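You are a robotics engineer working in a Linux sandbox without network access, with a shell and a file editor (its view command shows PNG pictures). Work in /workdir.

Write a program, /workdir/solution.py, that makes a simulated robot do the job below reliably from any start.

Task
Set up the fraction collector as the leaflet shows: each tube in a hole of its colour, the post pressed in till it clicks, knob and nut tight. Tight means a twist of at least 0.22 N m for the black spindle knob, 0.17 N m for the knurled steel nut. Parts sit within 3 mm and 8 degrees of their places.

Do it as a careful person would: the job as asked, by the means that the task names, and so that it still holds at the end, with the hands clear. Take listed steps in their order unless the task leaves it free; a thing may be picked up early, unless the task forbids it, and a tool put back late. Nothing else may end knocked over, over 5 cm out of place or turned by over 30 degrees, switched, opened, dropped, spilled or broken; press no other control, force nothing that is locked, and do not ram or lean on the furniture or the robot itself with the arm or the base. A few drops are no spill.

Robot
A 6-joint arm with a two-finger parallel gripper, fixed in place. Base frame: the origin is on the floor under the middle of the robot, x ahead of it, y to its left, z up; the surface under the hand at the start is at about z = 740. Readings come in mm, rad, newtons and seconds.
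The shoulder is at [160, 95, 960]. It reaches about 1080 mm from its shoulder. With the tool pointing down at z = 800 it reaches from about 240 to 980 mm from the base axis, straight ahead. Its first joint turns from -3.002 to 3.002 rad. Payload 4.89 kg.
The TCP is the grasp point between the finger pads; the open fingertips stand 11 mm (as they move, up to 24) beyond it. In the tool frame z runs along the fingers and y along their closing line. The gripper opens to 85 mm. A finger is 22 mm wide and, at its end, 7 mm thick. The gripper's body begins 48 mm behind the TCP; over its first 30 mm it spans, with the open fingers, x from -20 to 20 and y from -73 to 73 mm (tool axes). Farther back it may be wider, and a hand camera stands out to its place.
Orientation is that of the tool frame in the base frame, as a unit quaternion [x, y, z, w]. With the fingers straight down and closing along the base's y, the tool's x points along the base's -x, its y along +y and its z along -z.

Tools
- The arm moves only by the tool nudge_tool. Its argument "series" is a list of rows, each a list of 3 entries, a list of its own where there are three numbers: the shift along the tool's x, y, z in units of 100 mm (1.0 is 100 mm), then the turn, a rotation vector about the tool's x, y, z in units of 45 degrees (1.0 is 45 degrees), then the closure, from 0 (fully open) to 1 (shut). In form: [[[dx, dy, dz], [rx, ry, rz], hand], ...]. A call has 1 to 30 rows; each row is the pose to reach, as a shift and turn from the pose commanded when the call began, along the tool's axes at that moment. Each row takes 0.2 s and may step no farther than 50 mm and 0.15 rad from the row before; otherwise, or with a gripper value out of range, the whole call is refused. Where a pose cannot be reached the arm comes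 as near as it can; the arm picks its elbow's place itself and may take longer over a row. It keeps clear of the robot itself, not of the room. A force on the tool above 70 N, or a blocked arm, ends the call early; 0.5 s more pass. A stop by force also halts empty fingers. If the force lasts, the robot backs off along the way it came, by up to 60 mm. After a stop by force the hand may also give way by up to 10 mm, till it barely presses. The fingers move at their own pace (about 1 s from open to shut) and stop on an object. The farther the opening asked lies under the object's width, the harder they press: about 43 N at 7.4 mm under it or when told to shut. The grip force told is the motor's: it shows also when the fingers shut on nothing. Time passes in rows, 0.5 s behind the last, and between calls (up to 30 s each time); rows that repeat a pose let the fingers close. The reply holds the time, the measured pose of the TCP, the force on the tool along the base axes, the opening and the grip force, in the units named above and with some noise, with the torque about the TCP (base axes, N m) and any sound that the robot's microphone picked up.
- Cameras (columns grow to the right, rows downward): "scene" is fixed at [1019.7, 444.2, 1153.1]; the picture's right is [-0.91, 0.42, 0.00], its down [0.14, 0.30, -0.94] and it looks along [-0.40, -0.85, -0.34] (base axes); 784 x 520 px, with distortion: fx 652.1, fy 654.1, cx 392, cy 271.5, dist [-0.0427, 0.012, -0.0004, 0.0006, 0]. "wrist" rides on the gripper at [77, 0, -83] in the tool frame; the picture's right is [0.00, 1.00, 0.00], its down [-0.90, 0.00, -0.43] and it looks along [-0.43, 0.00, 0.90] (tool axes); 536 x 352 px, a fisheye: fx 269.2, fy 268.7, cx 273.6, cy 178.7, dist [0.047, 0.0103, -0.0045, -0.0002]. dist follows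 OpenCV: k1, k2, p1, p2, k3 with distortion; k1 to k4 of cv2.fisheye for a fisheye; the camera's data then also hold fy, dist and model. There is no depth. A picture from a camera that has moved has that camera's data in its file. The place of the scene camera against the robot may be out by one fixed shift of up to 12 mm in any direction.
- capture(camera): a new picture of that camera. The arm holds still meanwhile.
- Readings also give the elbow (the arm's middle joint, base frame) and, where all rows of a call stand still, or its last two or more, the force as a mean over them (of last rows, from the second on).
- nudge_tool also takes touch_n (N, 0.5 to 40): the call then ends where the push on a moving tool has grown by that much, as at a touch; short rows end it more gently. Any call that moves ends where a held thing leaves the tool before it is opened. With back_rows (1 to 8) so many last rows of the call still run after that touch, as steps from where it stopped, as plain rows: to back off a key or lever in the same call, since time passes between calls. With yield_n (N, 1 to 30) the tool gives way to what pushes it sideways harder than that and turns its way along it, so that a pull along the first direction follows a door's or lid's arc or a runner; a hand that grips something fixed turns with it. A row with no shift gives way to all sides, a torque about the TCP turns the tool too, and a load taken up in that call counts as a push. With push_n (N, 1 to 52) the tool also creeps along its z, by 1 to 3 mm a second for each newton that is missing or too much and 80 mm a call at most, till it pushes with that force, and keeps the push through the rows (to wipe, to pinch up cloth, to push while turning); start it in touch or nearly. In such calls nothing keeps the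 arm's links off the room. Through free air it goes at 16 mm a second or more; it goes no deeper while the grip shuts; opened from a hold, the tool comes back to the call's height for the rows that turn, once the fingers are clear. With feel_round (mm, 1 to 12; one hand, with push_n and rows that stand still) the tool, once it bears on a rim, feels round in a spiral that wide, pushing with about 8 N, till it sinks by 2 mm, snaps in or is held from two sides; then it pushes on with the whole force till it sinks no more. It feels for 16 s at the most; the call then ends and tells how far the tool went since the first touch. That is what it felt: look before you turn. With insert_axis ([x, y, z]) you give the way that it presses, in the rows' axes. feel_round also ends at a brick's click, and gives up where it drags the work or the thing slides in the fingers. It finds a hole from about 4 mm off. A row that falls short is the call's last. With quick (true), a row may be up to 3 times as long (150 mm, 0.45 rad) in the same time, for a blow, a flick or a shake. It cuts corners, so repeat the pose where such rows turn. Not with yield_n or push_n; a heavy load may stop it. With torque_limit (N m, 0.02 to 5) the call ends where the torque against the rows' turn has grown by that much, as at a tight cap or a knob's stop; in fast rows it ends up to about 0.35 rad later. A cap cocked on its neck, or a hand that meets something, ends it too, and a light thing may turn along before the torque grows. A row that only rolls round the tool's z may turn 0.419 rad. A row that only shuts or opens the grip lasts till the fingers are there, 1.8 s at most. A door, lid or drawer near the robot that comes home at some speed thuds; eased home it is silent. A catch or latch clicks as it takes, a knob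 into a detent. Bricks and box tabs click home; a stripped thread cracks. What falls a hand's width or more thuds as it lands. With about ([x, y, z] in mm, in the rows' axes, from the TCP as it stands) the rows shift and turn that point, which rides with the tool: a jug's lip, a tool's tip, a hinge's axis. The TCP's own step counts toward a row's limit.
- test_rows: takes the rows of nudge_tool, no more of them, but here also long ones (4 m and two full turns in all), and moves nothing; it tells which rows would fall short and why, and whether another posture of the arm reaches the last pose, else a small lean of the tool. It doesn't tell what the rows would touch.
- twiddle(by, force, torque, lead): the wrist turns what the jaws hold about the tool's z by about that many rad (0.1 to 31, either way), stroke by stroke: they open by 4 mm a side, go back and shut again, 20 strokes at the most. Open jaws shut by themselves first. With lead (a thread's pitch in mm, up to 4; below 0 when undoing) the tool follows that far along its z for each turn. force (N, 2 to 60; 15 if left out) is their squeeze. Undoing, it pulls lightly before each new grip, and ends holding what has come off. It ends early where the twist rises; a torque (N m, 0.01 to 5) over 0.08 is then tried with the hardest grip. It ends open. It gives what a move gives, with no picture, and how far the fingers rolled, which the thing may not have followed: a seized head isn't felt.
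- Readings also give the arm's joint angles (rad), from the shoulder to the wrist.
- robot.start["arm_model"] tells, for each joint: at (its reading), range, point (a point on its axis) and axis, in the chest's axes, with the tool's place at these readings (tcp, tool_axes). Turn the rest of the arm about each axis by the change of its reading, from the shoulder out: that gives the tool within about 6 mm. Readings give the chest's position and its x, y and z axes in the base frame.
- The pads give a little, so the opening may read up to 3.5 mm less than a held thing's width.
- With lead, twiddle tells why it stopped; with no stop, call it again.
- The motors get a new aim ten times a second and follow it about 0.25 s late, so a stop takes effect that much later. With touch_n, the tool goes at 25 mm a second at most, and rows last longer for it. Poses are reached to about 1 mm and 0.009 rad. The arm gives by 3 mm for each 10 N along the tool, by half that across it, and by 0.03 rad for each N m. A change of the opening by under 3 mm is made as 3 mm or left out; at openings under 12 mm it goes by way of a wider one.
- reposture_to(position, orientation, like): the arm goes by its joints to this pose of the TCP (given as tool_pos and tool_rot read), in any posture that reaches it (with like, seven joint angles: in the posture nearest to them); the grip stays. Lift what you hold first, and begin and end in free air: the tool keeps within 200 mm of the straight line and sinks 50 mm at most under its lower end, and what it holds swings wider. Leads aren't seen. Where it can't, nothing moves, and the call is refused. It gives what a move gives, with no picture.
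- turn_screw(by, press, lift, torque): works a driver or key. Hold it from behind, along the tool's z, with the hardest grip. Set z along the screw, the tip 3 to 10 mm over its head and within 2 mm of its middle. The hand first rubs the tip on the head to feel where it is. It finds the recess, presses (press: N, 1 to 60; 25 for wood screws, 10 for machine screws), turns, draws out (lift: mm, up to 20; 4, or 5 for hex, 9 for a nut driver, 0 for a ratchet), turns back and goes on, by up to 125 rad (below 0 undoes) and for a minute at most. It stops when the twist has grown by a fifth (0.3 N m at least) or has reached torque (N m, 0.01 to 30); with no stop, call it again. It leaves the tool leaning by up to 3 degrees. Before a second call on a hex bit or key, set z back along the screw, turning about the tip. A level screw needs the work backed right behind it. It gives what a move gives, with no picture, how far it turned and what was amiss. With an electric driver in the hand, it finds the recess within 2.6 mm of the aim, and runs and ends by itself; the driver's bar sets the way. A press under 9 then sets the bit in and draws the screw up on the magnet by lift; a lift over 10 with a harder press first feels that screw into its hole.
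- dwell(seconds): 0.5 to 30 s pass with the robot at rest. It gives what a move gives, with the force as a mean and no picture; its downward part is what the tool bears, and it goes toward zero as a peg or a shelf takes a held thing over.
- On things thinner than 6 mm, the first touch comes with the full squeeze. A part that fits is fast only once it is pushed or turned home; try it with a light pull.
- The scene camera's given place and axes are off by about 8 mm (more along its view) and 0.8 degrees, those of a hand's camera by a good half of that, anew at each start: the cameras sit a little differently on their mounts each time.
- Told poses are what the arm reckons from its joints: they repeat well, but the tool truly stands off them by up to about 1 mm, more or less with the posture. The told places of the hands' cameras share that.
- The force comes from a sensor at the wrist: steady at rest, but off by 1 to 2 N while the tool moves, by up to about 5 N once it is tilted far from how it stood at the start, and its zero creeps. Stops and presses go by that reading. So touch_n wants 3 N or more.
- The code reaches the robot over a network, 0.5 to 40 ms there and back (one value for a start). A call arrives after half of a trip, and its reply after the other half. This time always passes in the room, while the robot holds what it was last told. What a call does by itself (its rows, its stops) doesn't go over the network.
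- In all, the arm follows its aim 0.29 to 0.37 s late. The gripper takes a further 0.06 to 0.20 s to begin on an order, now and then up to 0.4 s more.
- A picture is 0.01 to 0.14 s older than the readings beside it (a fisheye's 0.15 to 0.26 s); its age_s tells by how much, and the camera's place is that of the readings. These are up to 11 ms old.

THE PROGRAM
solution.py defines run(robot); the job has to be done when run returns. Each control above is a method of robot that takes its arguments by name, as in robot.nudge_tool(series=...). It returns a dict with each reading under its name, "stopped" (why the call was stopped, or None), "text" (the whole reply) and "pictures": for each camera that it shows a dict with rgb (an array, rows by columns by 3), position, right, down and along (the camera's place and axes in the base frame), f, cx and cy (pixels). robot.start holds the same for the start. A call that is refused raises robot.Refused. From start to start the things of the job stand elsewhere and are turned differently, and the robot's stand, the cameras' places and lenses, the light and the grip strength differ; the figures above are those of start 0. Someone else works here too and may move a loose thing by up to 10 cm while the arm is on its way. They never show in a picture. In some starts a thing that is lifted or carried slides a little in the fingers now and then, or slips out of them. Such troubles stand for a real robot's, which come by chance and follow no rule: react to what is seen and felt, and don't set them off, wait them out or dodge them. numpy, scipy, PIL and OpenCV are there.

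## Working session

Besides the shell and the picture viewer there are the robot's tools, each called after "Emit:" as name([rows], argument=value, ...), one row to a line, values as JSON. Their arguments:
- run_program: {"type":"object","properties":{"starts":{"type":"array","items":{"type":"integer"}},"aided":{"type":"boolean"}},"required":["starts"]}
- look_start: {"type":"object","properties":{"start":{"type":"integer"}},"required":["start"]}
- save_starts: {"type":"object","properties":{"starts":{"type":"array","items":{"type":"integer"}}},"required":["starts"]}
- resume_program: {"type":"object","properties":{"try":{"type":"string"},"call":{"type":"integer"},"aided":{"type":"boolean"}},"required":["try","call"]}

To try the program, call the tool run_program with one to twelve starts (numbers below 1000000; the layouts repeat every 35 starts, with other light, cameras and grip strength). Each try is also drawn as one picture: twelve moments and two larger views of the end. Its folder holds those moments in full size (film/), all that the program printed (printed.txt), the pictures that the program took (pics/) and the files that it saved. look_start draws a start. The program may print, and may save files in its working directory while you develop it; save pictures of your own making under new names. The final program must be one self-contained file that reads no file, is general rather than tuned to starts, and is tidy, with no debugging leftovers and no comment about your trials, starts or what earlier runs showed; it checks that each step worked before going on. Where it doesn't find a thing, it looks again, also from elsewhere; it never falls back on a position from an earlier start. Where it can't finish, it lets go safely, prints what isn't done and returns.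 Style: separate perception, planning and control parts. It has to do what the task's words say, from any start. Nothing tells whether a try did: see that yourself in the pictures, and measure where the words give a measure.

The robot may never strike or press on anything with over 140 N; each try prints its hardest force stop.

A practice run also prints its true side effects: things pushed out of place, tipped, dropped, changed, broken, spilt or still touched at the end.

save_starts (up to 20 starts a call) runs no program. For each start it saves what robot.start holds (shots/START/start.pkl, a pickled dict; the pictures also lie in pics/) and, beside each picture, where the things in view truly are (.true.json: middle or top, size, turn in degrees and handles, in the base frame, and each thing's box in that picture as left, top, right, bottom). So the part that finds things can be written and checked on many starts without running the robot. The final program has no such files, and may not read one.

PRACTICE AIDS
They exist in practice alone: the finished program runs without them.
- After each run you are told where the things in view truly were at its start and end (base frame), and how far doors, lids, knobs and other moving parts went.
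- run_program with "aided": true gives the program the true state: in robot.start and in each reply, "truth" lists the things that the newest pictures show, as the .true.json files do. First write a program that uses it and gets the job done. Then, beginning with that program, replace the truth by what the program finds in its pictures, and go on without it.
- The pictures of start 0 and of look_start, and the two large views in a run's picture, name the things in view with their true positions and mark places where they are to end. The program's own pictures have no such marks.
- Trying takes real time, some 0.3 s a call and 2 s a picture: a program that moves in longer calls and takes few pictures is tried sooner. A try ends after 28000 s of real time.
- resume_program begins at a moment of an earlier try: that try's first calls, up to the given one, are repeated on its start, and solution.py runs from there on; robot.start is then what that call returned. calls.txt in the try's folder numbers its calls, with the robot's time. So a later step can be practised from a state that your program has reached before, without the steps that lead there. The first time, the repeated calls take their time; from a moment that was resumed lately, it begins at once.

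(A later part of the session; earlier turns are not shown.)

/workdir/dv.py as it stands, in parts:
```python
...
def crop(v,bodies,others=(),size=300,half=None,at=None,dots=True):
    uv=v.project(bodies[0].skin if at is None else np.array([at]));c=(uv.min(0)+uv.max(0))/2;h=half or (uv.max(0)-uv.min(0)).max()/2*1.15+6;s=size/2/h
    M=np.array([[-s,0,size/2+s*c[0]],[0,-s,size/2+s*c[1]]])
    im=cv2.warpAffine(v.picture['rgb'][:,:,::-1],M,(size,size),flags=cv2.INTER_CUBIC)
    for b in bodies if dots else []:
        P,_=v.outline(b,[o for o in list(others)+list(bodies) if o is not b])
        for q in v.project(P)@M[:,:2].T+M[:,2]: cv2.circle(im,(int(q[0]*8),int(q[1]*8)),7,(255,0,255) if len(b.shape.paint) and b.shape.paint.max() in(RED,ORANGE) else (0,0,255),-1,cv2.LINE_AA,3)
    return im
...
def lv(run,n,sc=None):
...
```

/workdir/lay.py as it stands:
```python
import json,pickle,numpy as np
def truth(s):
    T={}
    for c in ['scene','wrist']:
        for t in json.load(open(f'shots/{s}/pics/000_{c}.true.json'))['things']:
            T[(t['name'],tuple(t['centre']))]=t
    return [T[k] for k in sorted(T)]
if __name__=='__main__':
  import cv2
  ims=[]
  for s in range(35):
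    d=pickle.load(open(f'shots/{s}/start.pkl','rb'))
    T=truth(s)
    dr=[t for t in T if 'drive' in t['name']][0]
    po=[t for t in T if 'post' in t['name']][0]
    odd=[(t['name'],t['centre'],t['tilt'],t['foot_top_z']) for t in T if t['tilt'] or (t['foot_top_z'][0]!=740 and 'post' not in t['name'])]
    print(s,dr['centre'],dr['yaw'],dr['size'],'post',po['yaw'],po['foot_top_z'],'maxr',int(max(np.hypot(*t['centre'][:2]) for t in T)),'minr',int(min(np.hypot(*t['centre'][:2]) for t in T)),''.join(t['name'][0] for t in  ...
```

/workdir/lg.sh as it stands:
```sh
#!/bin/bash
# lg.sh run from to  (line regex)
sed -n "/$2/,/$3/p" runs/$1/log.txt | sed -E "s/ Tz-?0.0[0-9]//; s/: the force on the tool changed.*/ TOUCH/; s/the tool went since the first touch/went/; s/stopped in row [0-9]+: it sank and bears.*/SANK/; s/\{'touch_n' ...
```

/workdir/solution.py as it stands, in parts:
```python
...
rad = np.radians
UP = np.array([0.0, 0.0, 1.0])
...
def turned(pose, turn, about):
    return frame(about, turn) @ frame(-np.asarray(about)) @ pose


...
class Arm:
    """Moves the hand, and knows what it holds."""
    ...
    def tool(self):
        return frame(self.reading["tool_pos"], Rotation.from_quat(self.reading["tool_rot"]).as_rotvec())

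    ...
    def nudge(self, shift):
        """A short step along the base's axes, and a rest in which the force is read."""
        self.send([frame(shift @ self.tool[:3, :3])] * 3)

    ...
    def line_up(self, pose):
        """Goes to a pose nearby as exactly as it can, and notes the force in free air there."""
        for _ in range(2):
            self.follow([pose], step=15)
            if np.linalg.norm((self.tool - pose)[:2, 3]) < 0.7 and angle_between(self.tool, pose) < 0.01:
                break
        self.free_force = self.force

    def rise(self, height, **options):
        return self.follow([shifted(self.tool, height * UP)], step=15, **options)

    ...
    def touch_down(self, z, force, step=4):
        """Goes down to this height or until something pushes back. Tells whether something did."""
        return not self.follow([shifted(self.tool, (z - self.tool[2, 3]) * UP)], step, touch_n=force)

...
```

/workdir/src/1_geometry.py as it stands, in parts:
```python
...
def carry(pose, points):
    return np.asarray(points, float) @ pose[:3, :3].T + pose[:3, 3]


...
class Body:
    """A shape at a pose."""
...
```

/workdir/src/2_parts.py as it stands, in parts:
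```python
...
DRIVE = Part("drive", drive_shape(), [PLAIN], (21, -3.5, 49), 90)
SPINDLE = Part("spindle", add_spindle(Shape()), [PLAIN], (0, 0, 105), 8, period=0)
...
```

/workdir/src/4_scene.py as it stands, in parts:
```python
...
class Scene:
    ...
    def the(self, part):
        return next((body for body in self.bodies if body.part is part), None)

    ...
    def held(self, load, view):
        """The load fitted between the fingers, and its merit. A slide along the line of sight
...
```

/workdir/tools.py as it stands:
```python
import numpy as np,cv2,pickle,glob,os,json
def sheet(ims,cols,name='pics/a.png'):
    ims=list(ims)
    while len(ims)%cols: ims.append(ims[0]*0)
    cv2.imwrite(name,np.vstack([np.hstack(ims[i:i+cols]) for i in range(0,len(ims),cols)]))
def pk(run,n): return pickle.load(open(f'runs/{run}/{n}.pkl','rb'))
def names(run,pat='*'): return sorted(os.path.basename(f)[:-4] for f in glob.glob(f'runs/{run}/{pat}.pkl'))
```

```bash
cd /workdir; f() { W=140 ./lg.sh $1 "$2" "$3" | sed -n '/TESTDROP/,$p' | grep -v "^ \.[0-9]* n" | head -${4:-30}; }; f 026_start2 "STEP knob" xxx 28; echo; f 026_start73 "STEP red" xxx 26
```

```text
!! TESTDROP
!! TROUBLE the knob slipped out of the fingers
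 view 54 796.6,-257.3,329.2 h-79 t0.3
 view 55 705.1,-439.0,328.5 h-14 t0.1
 view 56 569.5,-590.3,330.0 h-159 t0.1
 view 57 348.8,-723.5,328.6 h-93 t0.2
 view 58 482.4,-656.3,328.7 h53 t0.0
 view 59 258.4,-754.8,329.3 h-75 t-0.1
 search knob knob(376.3,-543.4,19.8 y-180.0 l180) 0.54 2s
 view 60 369.9,-539.1,118.2 h-79 t-0.1
 view 61 249.5,-628.6,88.6 h-80 t0.3
 view 62 393.0,-664.1,106.5 h-80 t-16.0
 search knob knob(376.7,-544.2,21.4 y180.0 l180) 0.65 1s
 inspected knob(376.3,-543.4,19.8 y-180.0 l180) -> knob(376.7,-544.2,21.4 y180.0 l180)
 grasp knob(376.7,-544.2,21.4 y180.0 l180) 371.1,-534.5,21.8 h-60 t36.0 o48 -1.5707963267948966 slack 1.9 4.6s
 view 63 283.0,-622.0,91.0 h-60 t33.9
 view 64 370.8,-534.4,81.3 h-60 t36.0
 confirm [63, 64] 0.50 knob(376.7,-544.5,21.6 y180.0 l180) d [-0. -0.3 0.3]
 confirm [63, 64] 0.35 knob(372.9,-538.4,-0.6 y0.0) d [-3.8 5.9 0.1]
 grasp knob(376.7,-544.5,21.6 y180.0 l180) 371.1,-534.8,22.1 h-60 t36.0 o48 -1.5707963267948966 slack 2.2 4.7s
 .170 T5 n17 370.4,-534.8,60.8 h-59 t36.0 F[ 1.6 2.6 -0.1] Tz-0.29 w48.0/0 stopped in row 8 TOUCH
!! TROUBLE the fingers met something on their way to the knob
 grasp knob(376.7,-544.5,21.6 y180.0 l180) 371.1,-534.8,22.1 h-60 t36.0 o48 -1.5707963267948966 slack 2.2 4.5s
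 view 65 283.8,-621.6,92.0 h-60 t34.1
 view 66 370.8,-534.7,81.7 h-60 t36.0
 confirm [65, 66] 0.47 knob(376.5,-543.9,22.0 y180.0 l180) d [-0.2 0.6 0.4]
 confirm [65, 66] 0.25 knob(370.6,-543.0,-1.3 y0.0) d [-6.2 1.5 -0.9]
 grasp knob(376.5,-543.9,22.0 y180.0 l180) 370.9,-534.2,22.5 h-60 t36.0 o48 -1.5707963267948966 slack 2.5 4.8s

!! TESTDROP
!! TROUBLE the red tube slipped out of the fingers
 view 93 34.4,778.8,330.8 h32 t-0.0
 view 94 237.5,759.4,329.6 h97 t-0.1
 view 95 428.5,687.7,330.5 h-48 t0.2
 view 96 631.2,530.8,329.8 h18 t-0.1
 view 97 520.6,629.6,328.6 h164 t-0.1
 view 98 692.1,456.7,330.4 h36 t0.0
 search red tube None 11s
 view 99 278.5,580.7,193.8 h29 t-0.0
 view 100 408.9,490.0,162.2 h29 t0.1
 view 101 272.6,741.5,161.8 h29 t-0.0
 search red tube None 0s
 inspected red tube(291.2,588.3,-0.3 y0.0) -> None
 view 102 574.7,654.4,195.2 h31 t-0.1
 view 103 709.8,572.6,161.9 h32 t-0.1
 view 104 532.2,798.5,174.7 h31 t18.0
 search red tube red tube(634.2,617.3,11.5 y-48.2 l91) 0.36 1s
 inspected red tube(587.2,664.3,-0.3 y0.0) -> red tube(634.2,617.3,11.5 y-48.2 l91)
 grasp red tube(634.2,617.3,11.5 y-48.2 l91) 590.6,658.5,22.8 h137 t0.0 o30 1.5707963267948966 slack -3.3 1.4s
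 view 105 591.0,661.8,101.8 h31 t0.1
 view 106 590.5,658.6,61.5 h136 t0.0
 confirm [105, 106] 0.51 red tube(634.7,618.0,12.8 y-63.1 l93) d [0.5 0.7 1.3]
 grasp red tube(634.7,618.0,12.8 y-63.1 l93) 590.7,658.7,22.3 h137 t0.0 o35 1.5707963267948966 slack -3.7 1.4s
 .316 T5 n13 590.8,658.9,45.6 h137 t-0.0 F[-0.5 0.8 1.2] w35.1/0 stopped in row 7 TOUCH
!! TROUBLE the fingers met something on their way to the red tube
```

```bash
cd /workdir; f() { W=140 ./lg.sh $1 "$2" "$3" | sed -n '/TESTDROP/,$p' | grep -v "^ \.[0-9]* n" | head -${4:-30}; }; f 026_start4 "STEP tube disc" xxx 44; grep -A6 TESTDROP runs/026_start2/log.txt | tail -7 | cut -c1-150
```

```text
!! TESTDROP
!! TROUBLE the tube disc slipped out of the fingers
 view 36 551.3,348.6,224.8 h-88 t0.2
 view 37 348.7,241.9,178.5 h-89 t0.1
 view 38 730.2,182.0,178.1 h-109 t0.1
 view 39 502.7,149.4,215.5 h-109 t-16.3
 search tube disc tube disc(575.1,285.4,31.7 y-35.8 l16) 0.62 17s
 view 40 366.4,261.8,161.8 h-111 t-16.1
 view 41 584.5,315.8,225.0 h-111 t0.1
 view 42 722.9,166.0,183.3 h-111 t0.0
 search tube disc tube disc(575.3,285.4,32.1 y8.4 l16) 0.61 8s
 search tube disc tube disc(575.3,285.4,32.1 y8.4 l16) 0.61 8s
 inspected tube disc(575.1,285.4,31.7 y-35.8 l16) -> tube disc(575.3,285.4,32.1 y8.4 l16)
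 grasp tube disc(575.3,285.4,32.1 y8.4 l16) 569.9,280.0,62.7 h45 t12.0 o44 None slack 10.0 0.1s
 view 43 705.1,257.3,98.0 h49 t-0.1
 view 44 570.0,279.5,98.0 h45 t11.9
 confirm [43, 44] 0.82 tube disc(575.1,285.3,32.0 y8.4 l16) d [-0.2 -0.1 -0.1]
 grasp tube disc(575.1,285.3,32.0 y8.4 l16) 569.8,280.0,62.6 h45 t12.0 o44 None slack 10.0 0.1s
 .113 T5 n11 570.0,279.6,62.1 h45 t12.0 F[1.2 0.5 0.7] w43.9/0
 .115 T14 n6 569.8,279.8,112.2 h45 t12.0 F[ 1. 0.3 -0.7] w31.7/31
 held 0.83 d [0.5 0.6 0. ] a0.1
 view 45 725.4,235.9,154.7 h-8 t0.4
 held 0.78 d [-0.1 1.3 -0.1] a0.2
 view 46 664.0,540.9,153.5 h32 t-0.3
 held 0.83 d [ 0.7 0.7 -0. ] a0.3
 view 47 686.4,388.7,167.3 h-10 t-4.1
 confirm [45, 46] 0.63 turntable(685.8,390.5,55.3 y-45.0) d [0.5 0.6 0.2]
 insert seat 687.4,389.5,122.2 h-10 t-4.2
 .123 T5 n18 687.8,389.7,141.4 h-10 t-4.1 F[0.5 0.7 1.8] w31.7/31 stopped in row 9 TOUCH
 .124 FEEL n5 683.8,387.6,140.2 h-11 t-3.6 F[0.2 0.8 7.3] w31.7/31 went: [-3.9, -2.1, -1.2] SANK
 .126 {'torque_limit': 0.15} n3 684.1,388.0,140.3 h-10 t-4.0 F[2.3 0.7 1.2] w31.7/31
 .127 T5 n12 684.3,388.1,140.2 h-10 t-4.2 F[2. 0.4 1.6] w31.7/31 stopped in row 3 TOUCH
 .128 FEEL n5 687.1,385.5,140.3 h-10 t-4.5 F[0.4 0.6 7.5] w31.7/31 went: [2.8, -2.7, 0.1] SANK
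 .130 {'torque_limit': 0.15} n3 686.0,387.0,139.9 h-10 t-4.2 F[0.6 0.4 0.4] w31.7/31
 .131 T5 n11 686.0,387.1,139.8 h-10 t-4.2 F[1.3 0.7 0.8] w31.7/31 stopped in row 3 TOUCH
 .132 FEEL n5 686.1,387.2,139.0 h-11 t-3.2 F[-0. 1. 7.2] w31.7/31 went: [0.1, 0.3, -0.9] SANK
 .134 {'torque_limit': 0.15} n3 686.9,388.0,139.0 h-10 t-4.2 F[1.1 0.8 0.8] w31.7/31
 held 0.74 d [ 1.8 0.9 -1.8] a3.9
 view 48 686.9,388.0,139.0 h-10 t-4.2
 inserted False err [-0.9 -1.3 18.7] aside 9.9
 held 0.73 d [ 1.7 0.6 -1.9] a3.8
 view 49 727.2,235.4,154.3 h-8 t-0.2
 held 0.68 d [ 0.8 1.4 -1.9] a3.9
 view 50 664.8,541.5,153.3 h32 t0.2
!! TESTDROP
  .146 t367  n9 494.7,-540.8,179.5 h-45 t-0.4 F[ 0.4  0.7 -0.1] Tz0.01 w52.8/0
!! TROUBLE the knob slipped out of the fingers
  .147 t378  n20 796.6,-257.3,329.2 h-79 t0.3 F[ 0.6  0.4 -0.4] Tz0.01 w84.7/0
 view 54 796.6,-257.3,329.2 h-79 t0.3
  .149 t382  n12 705.1,-439.0,328.5 h-14 t0.1 F[-0.1  0.7 -0.3] Tz0.01 w84.7/0
 view 55 705.1,-439.0,328.5 h-14 t0.1
```

```bash
cd /workdir; export OMP_NUM_THREADS=1; W=130 ./lg.sh 026_start4 "view 50 " xxx | grep -v "^ \.[0-9]* n" | grep -E "held|insert|confirm|TROUBLE|FEEL|grasp" | head -44 | cut -c1-125;  cat > t27.py <<'E'
from dv import *
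ims=[]
for n in (47,48):
    v,sc=lv('026_start4',n); ims+=[crop(v,[v.held],size=400,dots=True),crop(v,[v.held],size=400,half=50,at=carry(v.held.pose,(0,0,15)),dots=False)]
sheet(ims,4)
E
python t27.py
```

```text
 held 0.73 d [ 1.7 0.7 -1.6] a3.8
 confirm [49, 50] 0.57 turntable(685.8,390.9,55.2 y-45.0) d [0.5 1. 0.1]
 insert seat 686.8,390.0,120.6 h-8 t-1.1
 .145 FEEL n5 683.8,388.5,138.9 h-7 t0.4 F[-0.2 0.1 6.7] w31.7/31 went: [-2.5, -1.7, -0.8] SANK
 .149 FEEL n5 686.6,391.8,139.5 h-8 t-1.6 F[1.4 0.1 7. ] w31.7/31 went: [1.5, 3.1, 0.8] SANK
 .153 FEEL n5 685.9,387.4,139.0 h-8 t-1.9 F[ 0.5 -1.4 7.1] w31.7/31 went: [0.1, -3.3, -0.4] SANK
 held 0.73 d [ 2.2 0.7 -2.3] a5.1
 inserted False err [-1.6 -1.7 18.7] aside 10.2
 held 0.75 d [ 2.2 0.5 -2. ] a4.8
!! TROUBLE the tube disc did not go in
 grasp tube disc(767.0,-103.8,-0.6 y-45.8) 767.0,-103.8,30.9 h-8 t0.0 o44 None slack 10.7 0.3s
 confirm [54, 55] 0.88 tube disc(767.4,-103.5,-0.7 y-45.8) d [ 0.4 0.3 -0. ]
 grasp tube disc(767.4,-103.5,-0.7 y-45.8) 767.4,-103.5,30.9 h-8 t0.0 o44 None slack 10.8 0.4s
 held 0.85 d [ 0. 0.6 -0. ] a0.1
 held 0.79 d [-0.4 1.2 -0.1] a0.1
 held 0.83 d [ 0. 0.9 -0.1] a0.1
 confirm [56, 57] 0.62 turntable(685.8,390.3,55.3 y-45.0) d [0.5 0.4 0.2]
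 insert seat 686.0,389.5,122.5 h-8 t-0.1
 .180 FEEL n5 683.9,389.1,139.9 h-7 t0.1 F[-0.2 -0.2 6.9] w31.7/31 went: [-2.3, -0.9, -1.8]
 .185 FEEL n5 683.3,388.8,139.2 h-7 t1.3 F[-0.8 0.5 6.9] w31.7/31 went: [-0.8, 0.3, -0.9]
 .191 FEEL n5 686.2,387.7,139.5 h-8 t-1.2 F[ 1.6 -0.6 7.2] w31.7/31 went: [4.7, -1.0, -0.3] SANK
 held 0.75 d [ 0.3 0.8 -2.1] a0.5
 inserted False err [-1.4 -0.8 18.3] aside 10.2
 held 0.75 d [ 0.5 0.8 -2.3] a0.4
 held 0.69 d [-0.1 1.3 -2.3] a0.5
 held 0.72 d [ 0.8 0.8 -2.3] a0.5
 confirm [60, 61] 0.60 turntable(685.7,390.5,55.3 y-45.0) d [0.4 0.6 0.2]
 insert seat 686.4,389.7,120.3 h-8 t0.3
 .204 FEEL n5 684.2,386.2,139.4 h-7 t0.6 F[-0.4 -0.3 7.2] w31.7/31 went: [-2.0, -3.5, -0.3] SANK
 .208 FEEL n5 680.9,387.8,139.4 h-8 t1.1 F[-0.3 2. 6.9] w31.7/31 went: [-3.6, 0.3, 0.3] SANK
 .212 FEEL n5 684.6,390.6,139.0 h-8 t-0.1 F[1.6 0.2 6.9] w31.7/31 went: [3.6, 3.0, -0.5] SANK
 held 0.74 d [ 0.6 1. -2.6] a0.2
 inserted False err [-2. 0.8 18.9] aside 10.0
 held 0.77 d [ 0.3 0.6 -2.3] a0.1
!! TROUBLE the tube disc did not go in
 grasp tube disc(767.5,-104.0,-0.7 y-45.3) 767.5,-103.9,30.9 h-8 t0.0 o44 None slack 10.7 0.4s
 confirm [65, 66] 0.87 tube disc(767.3,-103.7,-0.7 y-45.4) d [-0.2 0.3 -0. ]
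 grasp tube disc(767.3,-103.7,-0.7 y-45.4) 767.3,-103.7,30.9 h-8 t0.0 o44 None slack 10.8 0.2s
 held 0.85 d [-0.3 0.7 -0.2] a0.1
 held 0.78 d [-1. 1.2 -0.1] a0.0
 held 0.83 d [-0.2 0.5 -0.1] a0.0
 confirm [67, 68] 0.62 turntable(685.6,390.4,55.3 y-45.0) d [0.3 0.6 0.2]
 insert seat 685.1,390.0,122.9 h-8 t0.1
 .240 FEEL n5 686.6,388.0,140.2 h-10 t-0.5 F[-0.2 0.5 7.1] w31.7/31 went: [0.7, -2.3, -1.7]
```

View /workdir/pics/a.png

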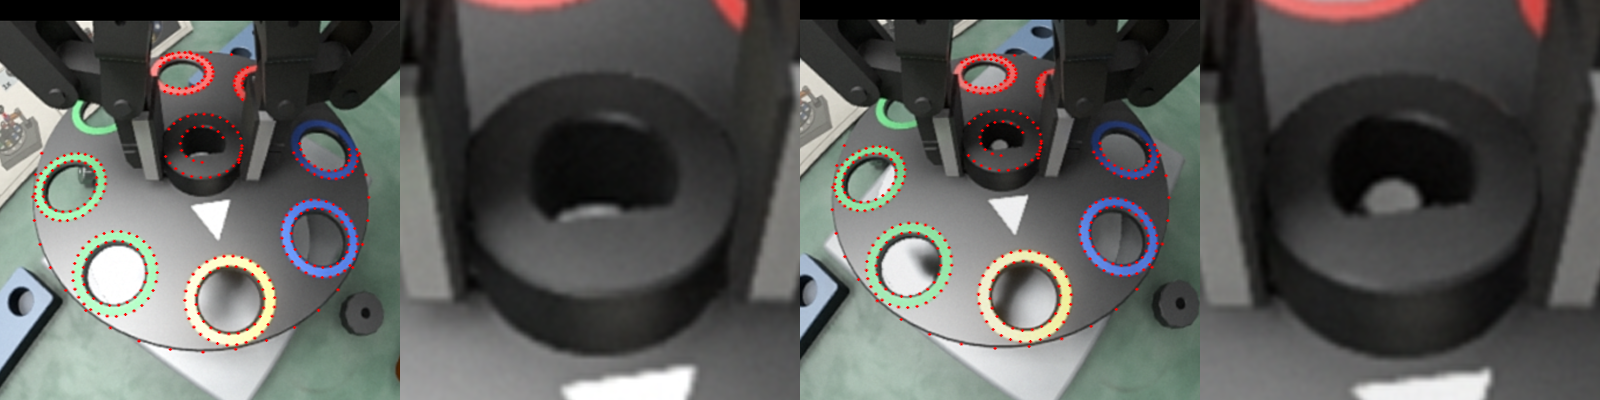

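```bash
cd /workdir; export OMP_NUM_THREADS=1; grep -E "STEP|confirm.*spindle|TESTDROP|survey" runs/026_start4/log.txt | cut -c1-200 | head -8; ls -d runs/*_start4 runs/*_start39 runs/*_start74 2>/dev/null; cat > t27.py <<'E'
from dv import *
ims=[]
for n in (29,30,32,41,45,46,49,50):
    v,sc=lv('026_start4',n); d=sc.the(DRIVE);b=Body(SPINDLE.shape,d.pose,SPINDLE)
    ims+=[crop(v,[b],size=200,half=28,at=carry(d.pose,(0,0,108)),dots=False)]
for n in (29,30,32,41,45,46,49,50):
    v,sc=lv('026_start4',n); d=sc.the(DRIVE);b=Body(SPINDLE.shape,d.pose,SPINDLE)
    ims+=[crop(v,[b],size=200,half=28,at=carry(d.pose,(0,0,108)))]
sheet(ims,8)
E
python t27.py
```

```text
survey 48s table 739.1 mount [ 2.9 -1.8 -2.1 -0.9 -8.4 -0.6] leaflet(824.4,483.7,0.0 y-44.7) tube disc(750.5,110.1,-0.9 y47.7) turntable(518.6,511.6,-0.1 y-0.0) drip arm(587.2,186.4,-0.9 y-44.6) drop 
== STEP turntable call 30
!! TESTDROP
 confirm [29, 30] 0.57 spindle(685.3,389.9,-0.9 y-45.0) d [ 0.5 -0.3 -0. ]
== STEP tube disc call 83
!! TESTDROP
runs/018_start4
runs/026_start4
```

View /workdir/pics/a.png

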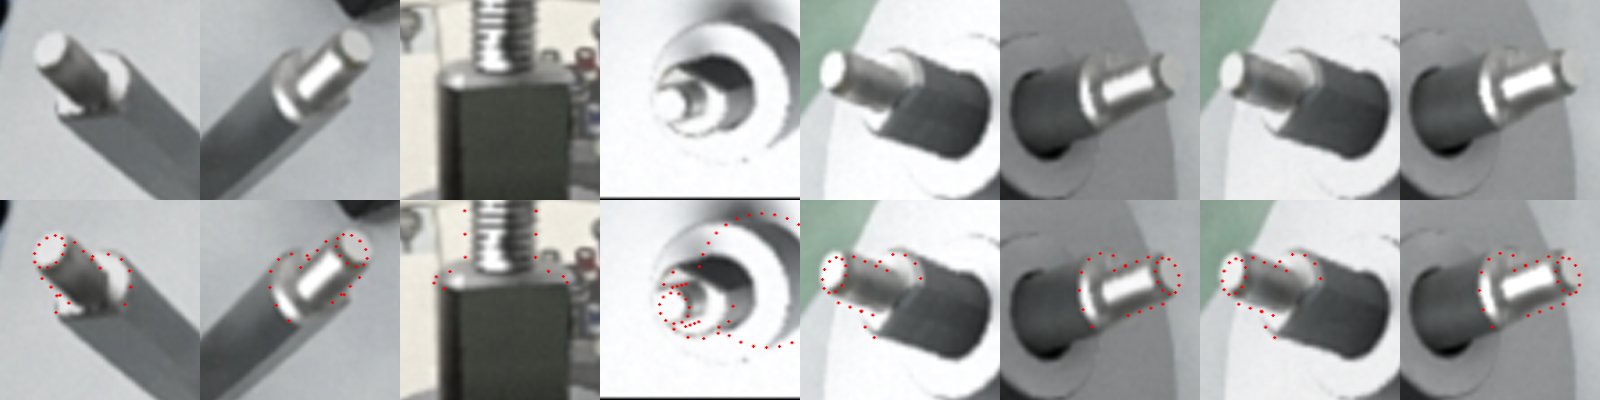

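```bash
cd /workdir; W=150 ./lg.sh 018_start4 "STEP tube disc" "STEP knob" | sed -n '/held/,$p' | grep -v "^ view" | head -20; echo; W=150 ./lg.sh 026_start4 "view 58 " "view 59" ;  W=150 ./lg.sh 026_start4 "insert seat" "inserted" | head -8; grep "^survey" runs/018_start4/log.txt | cut -c1-80
```

```text
 held 0.88 d [ 0. -0.7 -0. ] a0.1
 .64 n15 848.3,362.8,133.9 h-68 t-15.6 F[ 0.2 0.7 -0. ] w32.0/31
 held 0.87 d [ 0.1 0.6 -0.1] a0.1
 .66 n9 685.1,389.3,168.8 h-84 t0.2 F[ 0.7 0.2 -0.6] w32.0/31
 held 0.87 d [ 0.1 -0.6 -0.1] a0.0
 confirm [24, 25] 0.65 turntable(685.4,389.4,55.7 y-45.1) d [ 0.2 -0.7 0.6]
 insert seat 686.1,389.2,123.6 h-84 t0.3
 .68 n3 686.4,389.0,160.3 h-84 t0.2 F[-0.4 -0.4 -0.1] w32.0/31
 .69 T5 n16 686.2,389.5,123.3 h-84 t0.2 F[-0.5 -1.1 4.3] w32.0/31 stopped in row 16 TOUCH
 .70 n3 686.2,389.5,123.3 h-84 t0.2 F[ 0.5 -0.8 1.1] w32.0/31
 .71 n3 686.2,389.5,123.3 h-84 t0.2 F[ 0.4 -0.8 1. ] w38.2/0
 .72 n4 686.0,389.5,153.3 h-84 t0.2 F[ 0.6 0.3 -0.1] w38.2/0
 confirm [27] 0.87 tube disc(685.3,389.6,91.3 y-45.2) d [-0.1 0.2 -0.4]
== STEP knob call 73

 view 58 685.7,388.1,167.4 h-7 t-0.2
 confirm [56, 57] 0.62 turntable(685.8,390.3,55.3 y-45.0) d [0.5 0.4 0.2]
 insert seat 686.0,389.5,122.5 h-8 t-0.1
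 .178 n3 686.1,390.0,159.0 h-8 t0.2 F[ 1.4 0. -1. ] w31.7/31
 .179 T5 n18 686.3,389.7,141.8 h-8 t0.2 F[1.4 0.4 0.4] w31.7/31 stopped in row 9 TOUCH
 .180 FEEL n5 683.9,389.1,139.9 h-7 t0.1 F[-0.2 -0.2 6.9] w31.7/31 went: [-2.3, -0.9, -1.8]
 .181 n3 684.0,388.9,139.9 h-8 t-0.0 F[0.6 2.1 4.1] w31.7/31
 .182 n3 684.9,388.6,140.7 h-8 t0.1 F[0.3 0.1 0.4] w31.7/31
 .183 {'torque_limit': 0.15} n3 684.8,388.6,140.7 h-8 t0.0 F[1. 0.4 0.3] w31.7/31
 .184 T5 n12 684.2,388.5,140.0 h-8 t0.0 F[0.5 0.6 0.7] w31.7/31 stopped in row 3 TOUCH
 .185 FEEL n5 683.3,388.8,139.2 h-7 t1.3 F[-0.8 0.5 6.9] w31.7/31 went: [-0.8, 0.3, -0.9]
 .186 n3 682.5,388.6,139.4 h-8 t1.2 F[7.3 1.2 2.8] w31.7/31
 .187 n3 681.1,389.0,139.7 h-8 t0.6 F[ 1.8 -0.1 2.4] w31.7/31
 .188 n3 681.2,389.0,139.7 h-8 t0.6 F[ 1.6 -0.3 0.4] w31.7/31
 .189 {'torque_limit': 0.15} n3 681.4,388.9,139.8 h-8 t-0.5 F[1.4 0. 0.7] w31.7/31
 .190 T5 n11 681.4,389.0,139.8 h-8 t-0.5 F[1.5 0.2 1.1] w31.7/31 stopped in row 3 TOUCH
 .191 FEEL n5 686.2,387.7,139.5 h-8 t-1.2 F[ 1.6 -0.6 7.2] w31.7/31 went: [4.7, -1.0, -0.3] SANK
 .192 n3 685.3,388.5,138.7 h-8 t-1.3 F[1.4 0.2 0.6] w31.7/31
 .193 {'torque_limit': 0.15} n3 684.9,388.7,138.8 h-8 t-0.5 F[0. 0.7 0.3] w31.7/31
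 held 0.75 d [ 0.3 0.8 -2.1] a0.5
 view 59 684.9,388.7,138.8 h-8 t-0.5
 insert seat 680.6,386.5,93.2 h32 t26.1
 .74 n3 681.0,387.3,166.2 h32 t26.0 F[ 1.6 -0.9 -0.7] Tz0.14 w32.0/30
 .75 n3 680.2,386.8,166.0 h32 t26.1 F[ 1.7 -0.8 -0.7] Tz0.12 w32.0/31
 .76 T5 n30 681.0,386.6,129.9 h32 t26.4 F[ 4.9 -1.1 -2.7] w32.0/31 stopped in row 15 TOUCH
 .77 FEEL n5 681.6,385.7,93.5 h32 t26.4 F[ 4.1 -1.8 3.6] Tz0.11 w31.7/31 went: [0.7, -0.5, -0.4] SANK
 .78 n3 681.7,385.7,93.7 h32 t26.4 F[ 1.5 0.1 -1.1] Tz0.11 w31.7/30
 .79 {'torque_limit': 0.15} n3 681.7,386.0,93.6 h32 t26.0 F[1.6 0. 0.2] Tz0.10 w31.7/31
 held 0.57 d [-0.5 0.6 -0.1] a0.0
survey 28s table 739.0 mount [ 2.9 -1.9 -2.1 -0.6 -8.6 -0.6] leaflet(824.3,483.7
```

```bash
cd /workdir; cat > ins.py <<'E'
import sys,glob,re,collections
st=collections.defaultdict(collections.Counter)
for d in sorted(sum([glob.glob(f'/workdir/runs/{a}*') for a in sys.argv[1:]],[])):
    try: lines=open(d+'/log.txt').read().split('\n')
    except: continue
    n=None
    for l in lines:
        if l.startswith('== STEP'): step=l[8:].split(' call')[0]; step='tube' if step.endswith(' tube') else step
        if l.startswith(' insert seat'): n=0
        if ('feel_round' in l or l.startswith(' probe')) and n is not None: n+=1
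        if l.startswith(' inserted'): st[step][f"{n}{'' if 'True' in l else 'F'}"]+=1;n=None
for k,v in st.items(): print(k,dict(sorted(v.items())))
E
python ins.py 019 020 023 024 025 026_start7 026_start2
```

```text
turntable {'0': 26, '1': 17}
tube disc {'0': 25, '1': 16}
knob {'0': 39, '1': 1, '3F': 2}
tube {'0': 269, '1': 32, '2F': 1}
post {'0': 13, '1': 16, '2': 4, '3': 1}
drip arm {'0': 14, '1': 18, '2': 1, '3': 1}
nut {'0': 31, '1': 2}
drop counter {'0': 30, '1': 3}
drip cup {'0': 33}
```

```bash
cd /workdir; cat src/[0-6]*.py > solution.py; cat >> solution.py <<'E'
def run(robot):
    arm=Arm(robot);arm.opening=19;T=arm.tool;f=open('log.txt','w')
    np.set_printoptions(precision=2,suppress=True)
    def probe(dx,dy,yaw=0):
        P=turned(T,rad(yaw)*UP,T[:3,3]);P[:3,3]=(685.3+dx,388.8+dy,740+146)
        arm.line_up(P);a=arm.tool[:3,3].copy();t0=np.array(arm.reading['wrist_torque'])
        arm.touch_down(740+133,5,step=3);b=arm.tool[:3,3].copy()
        arm.nudge(-1.5*UP)
        print(dx,dy,yaw,a[:2],b-(0,0,740),'in' if b[2]<740+137 else '--',arm.push,np.array(arm.reading['wrist_torque'])-t0,file=f,flush=True)
        arm.rise(740+146-arm.tool[2,3])
    for dx,dy in [(0,0),(1,0),(-1,0),(0,1),(0,-1),(1,1),(-1,-1),(1,-1),(-1,1),(0,-2),(-2,0),(2,0),(0,2)]: probe(dx,dy)
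    for yaw in (-8,-4,4,8): probe(0,0,yaw)
E
```

```text
(no output)
```

Emit:
resume_program(try="026_start4", call=178)

```text
start 4: the program ran to its end; ended at 622 s after 71 calls; force stops 0; side effects: fc rack is still touched; picture: runs/027_start4/film.png
truly, at the start (base frame, mm): collector drive middle [698.0, 372.0, 802.0], turned -45.0 degrees; silver turntable middle [519.0, 510.0, 758.0], turned -47.0 degrees; black tube disc middle [751.0, 109.0, 750.0], turned 48.0 degrees; red collection tube middle [557.0, 758.0, 775.0], turned 47.0 degrees; red collection tube middle [857.0, 209.0, 775.0], turned 165.0 degrees; green collection tube middle [439.0, 259.0, 775.0], turned 56.0 degrees; green collection tube middle [809.0, 270.0, 775.0], turned -62.0 degrees; green collection tube middle [670.0, 697.0, 775.0], turned -147.0 degrees; yellow collection tube middle [904.0, 176.0, 775.0], turned 178.0 degrees; blue collection tube middle [641.0, 661.0, 775.0], turned -83.0 degrees; blue collection tube middle [847.0, 419.0, 775.0], turned -175.0 degrees; orange drip arm middle [566.0, 207.0, 746.0], turned -44.0 degrees; purple drop counter middle [418.0, 425.0, 752.0], turned 20.0 degrees; steel drip cup middle [248.0, 534.0, 765.0], turned 157.0 degrees; black spindle knob middle [606.0, 268.0, 751.0], turned -3.0 degrees; square post middle [449.0, 684.0, 802.0], turned -43.0 degrees
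truly, at the end (base frame, mm): collector drive middle [698.0, 372.0, 802.0], turned -45.0 degrees; silver turntable middle [686.0, 389.0, 814.0], turned -83.0 degrees; black tube disc middle [686.0, 388.0, 863.0], turned -82.0 degrees; red collection tube middle [557.0, 758.0, 775.0], turned 47.0 degrees; red collection tube middle [857.0, 209.0, 775.0], turned 165.0 degrees; green collection tube middle [439.0, 259.0, 775.0], turned 56.0 degrees; green collection tube middle [809.0, 270.0, 775.0], turned -62.0 degrees; green collection tube middle [670.0, 697.0, 775.0], turned -147.0 degrees; yellow collection tube middle [904.0, 176.0, 775.0], turned 178.0 degrees; blue collection tube middle [641.0, 661.0, 775.0], turned -83.0 degrees; blue collection tube middle [847.0, 419.0, 775.0], turned -175.0 degrees; orange drip arm middle [566.0, 207.0, 746.0], turned -44.0 degrees; purple drop counter middle [418.0, 425.0, 752.0], turned 20.0 degrees; steel drip cup middle [248.0, 534.0, 765.0], turned 157.0 degrees; black spindle knob middle [606.0, 268.0, 751.0], turned -3.0 degrees; square post middle [449.0, 684.0, 802.0], turned -43.0 degrees
```

```bash
cd /workdir; cat $(ls -dt runs/* | head -1)/log.txt
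```

```text
0 0 0 [685.6 388.3] [685.5 388.3 141.6] -- [0.37 0.03 3.53] [0.   0.11 0.  ]
1 0 0 [686.7 389.1] [686.8 388.9 141.7] -- [-0.96  0.73  4.21] [-0.08 -0.09  0.  ]
-1 0 0 [684.5 388.4] [684.1 388.6 140.9] -- [0.08 0.61 4.18] [-0.08  0.03  0.01]
0 1 0 [685.6 389.5] [685.5 389.6 141.6] -- [-0.37  0.22  4.25] [ 0.01 -0.02 -0.01]
0 -1 0 [685.1 387.8] [685.1 387.7 141.5] -- [-0.45 -0.27  3.93] [ 0.01 -0.08  0.01]
1 1 0 [686.8 390. ] [686.6 389.7 141.6] -- [ 0.5  -0.3   3.81] [0.02 0.12 0.  ]
-1 -1 0 [684.  387.8] [684.4 388.  141. ] -- [-0.13 -0.32  3.46] [ 0.07 -0.02 -0.03]
1 -1 0 [686.  387.6] [686.1 387.8 141.6] -- [-0.23 -0.1   3.31] [ 0.06 -0.02  0.01]
-1 1 0 [684.9 390. ] [684.5 389.9 140.9] -- [-0.59 -0.3   3.52] [ 0.05 -0.04  0.02]
0 -2 0 [685.9 386.5] [685.8 386.7 141.8] -- [-0.44 -0.4   4.08] [ 0.13 -0.02 -0.01]
-2 0 0 [683.3 388.3] [684.3 389.3 140.9] -- [1.54 1.23 3.65] [-0.05 -0.28  0.02]
2 0 0 [687.2 388.9] [687.  389.1 141.4] -- [-0.6  -0.18  4.12] [ 0.03 -0.03  0.  ]
0 2 0 [685.1 390.7] [684.9 390.8 141.5] -- [-0.82 -0.67  4.01] [ 0.04 -0.01 -0.01]
0 0 -8 [685.6 388.6] [685.6 388.7 141.4] -- [-0.65 -0.03  3.81] [-0.07 -0.02  0.02]
0 0 -4 [685.8 388.7] [685.5 388.7 141.4] -- [-0.14 -0.33  2.85] [ 0.08 -0.01  0.02]
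0 0 4 [685.8 388.5] [685.6 388.6 141.4] -- [-1.12  0.24  3.51] [-0.07 -0.08  0.  ]
0 0 8 [685.7 388.9] [685.6 388.7 141.3] -- [0.67 0.31 3.18] [-0.05  0.12 -0.02]
```

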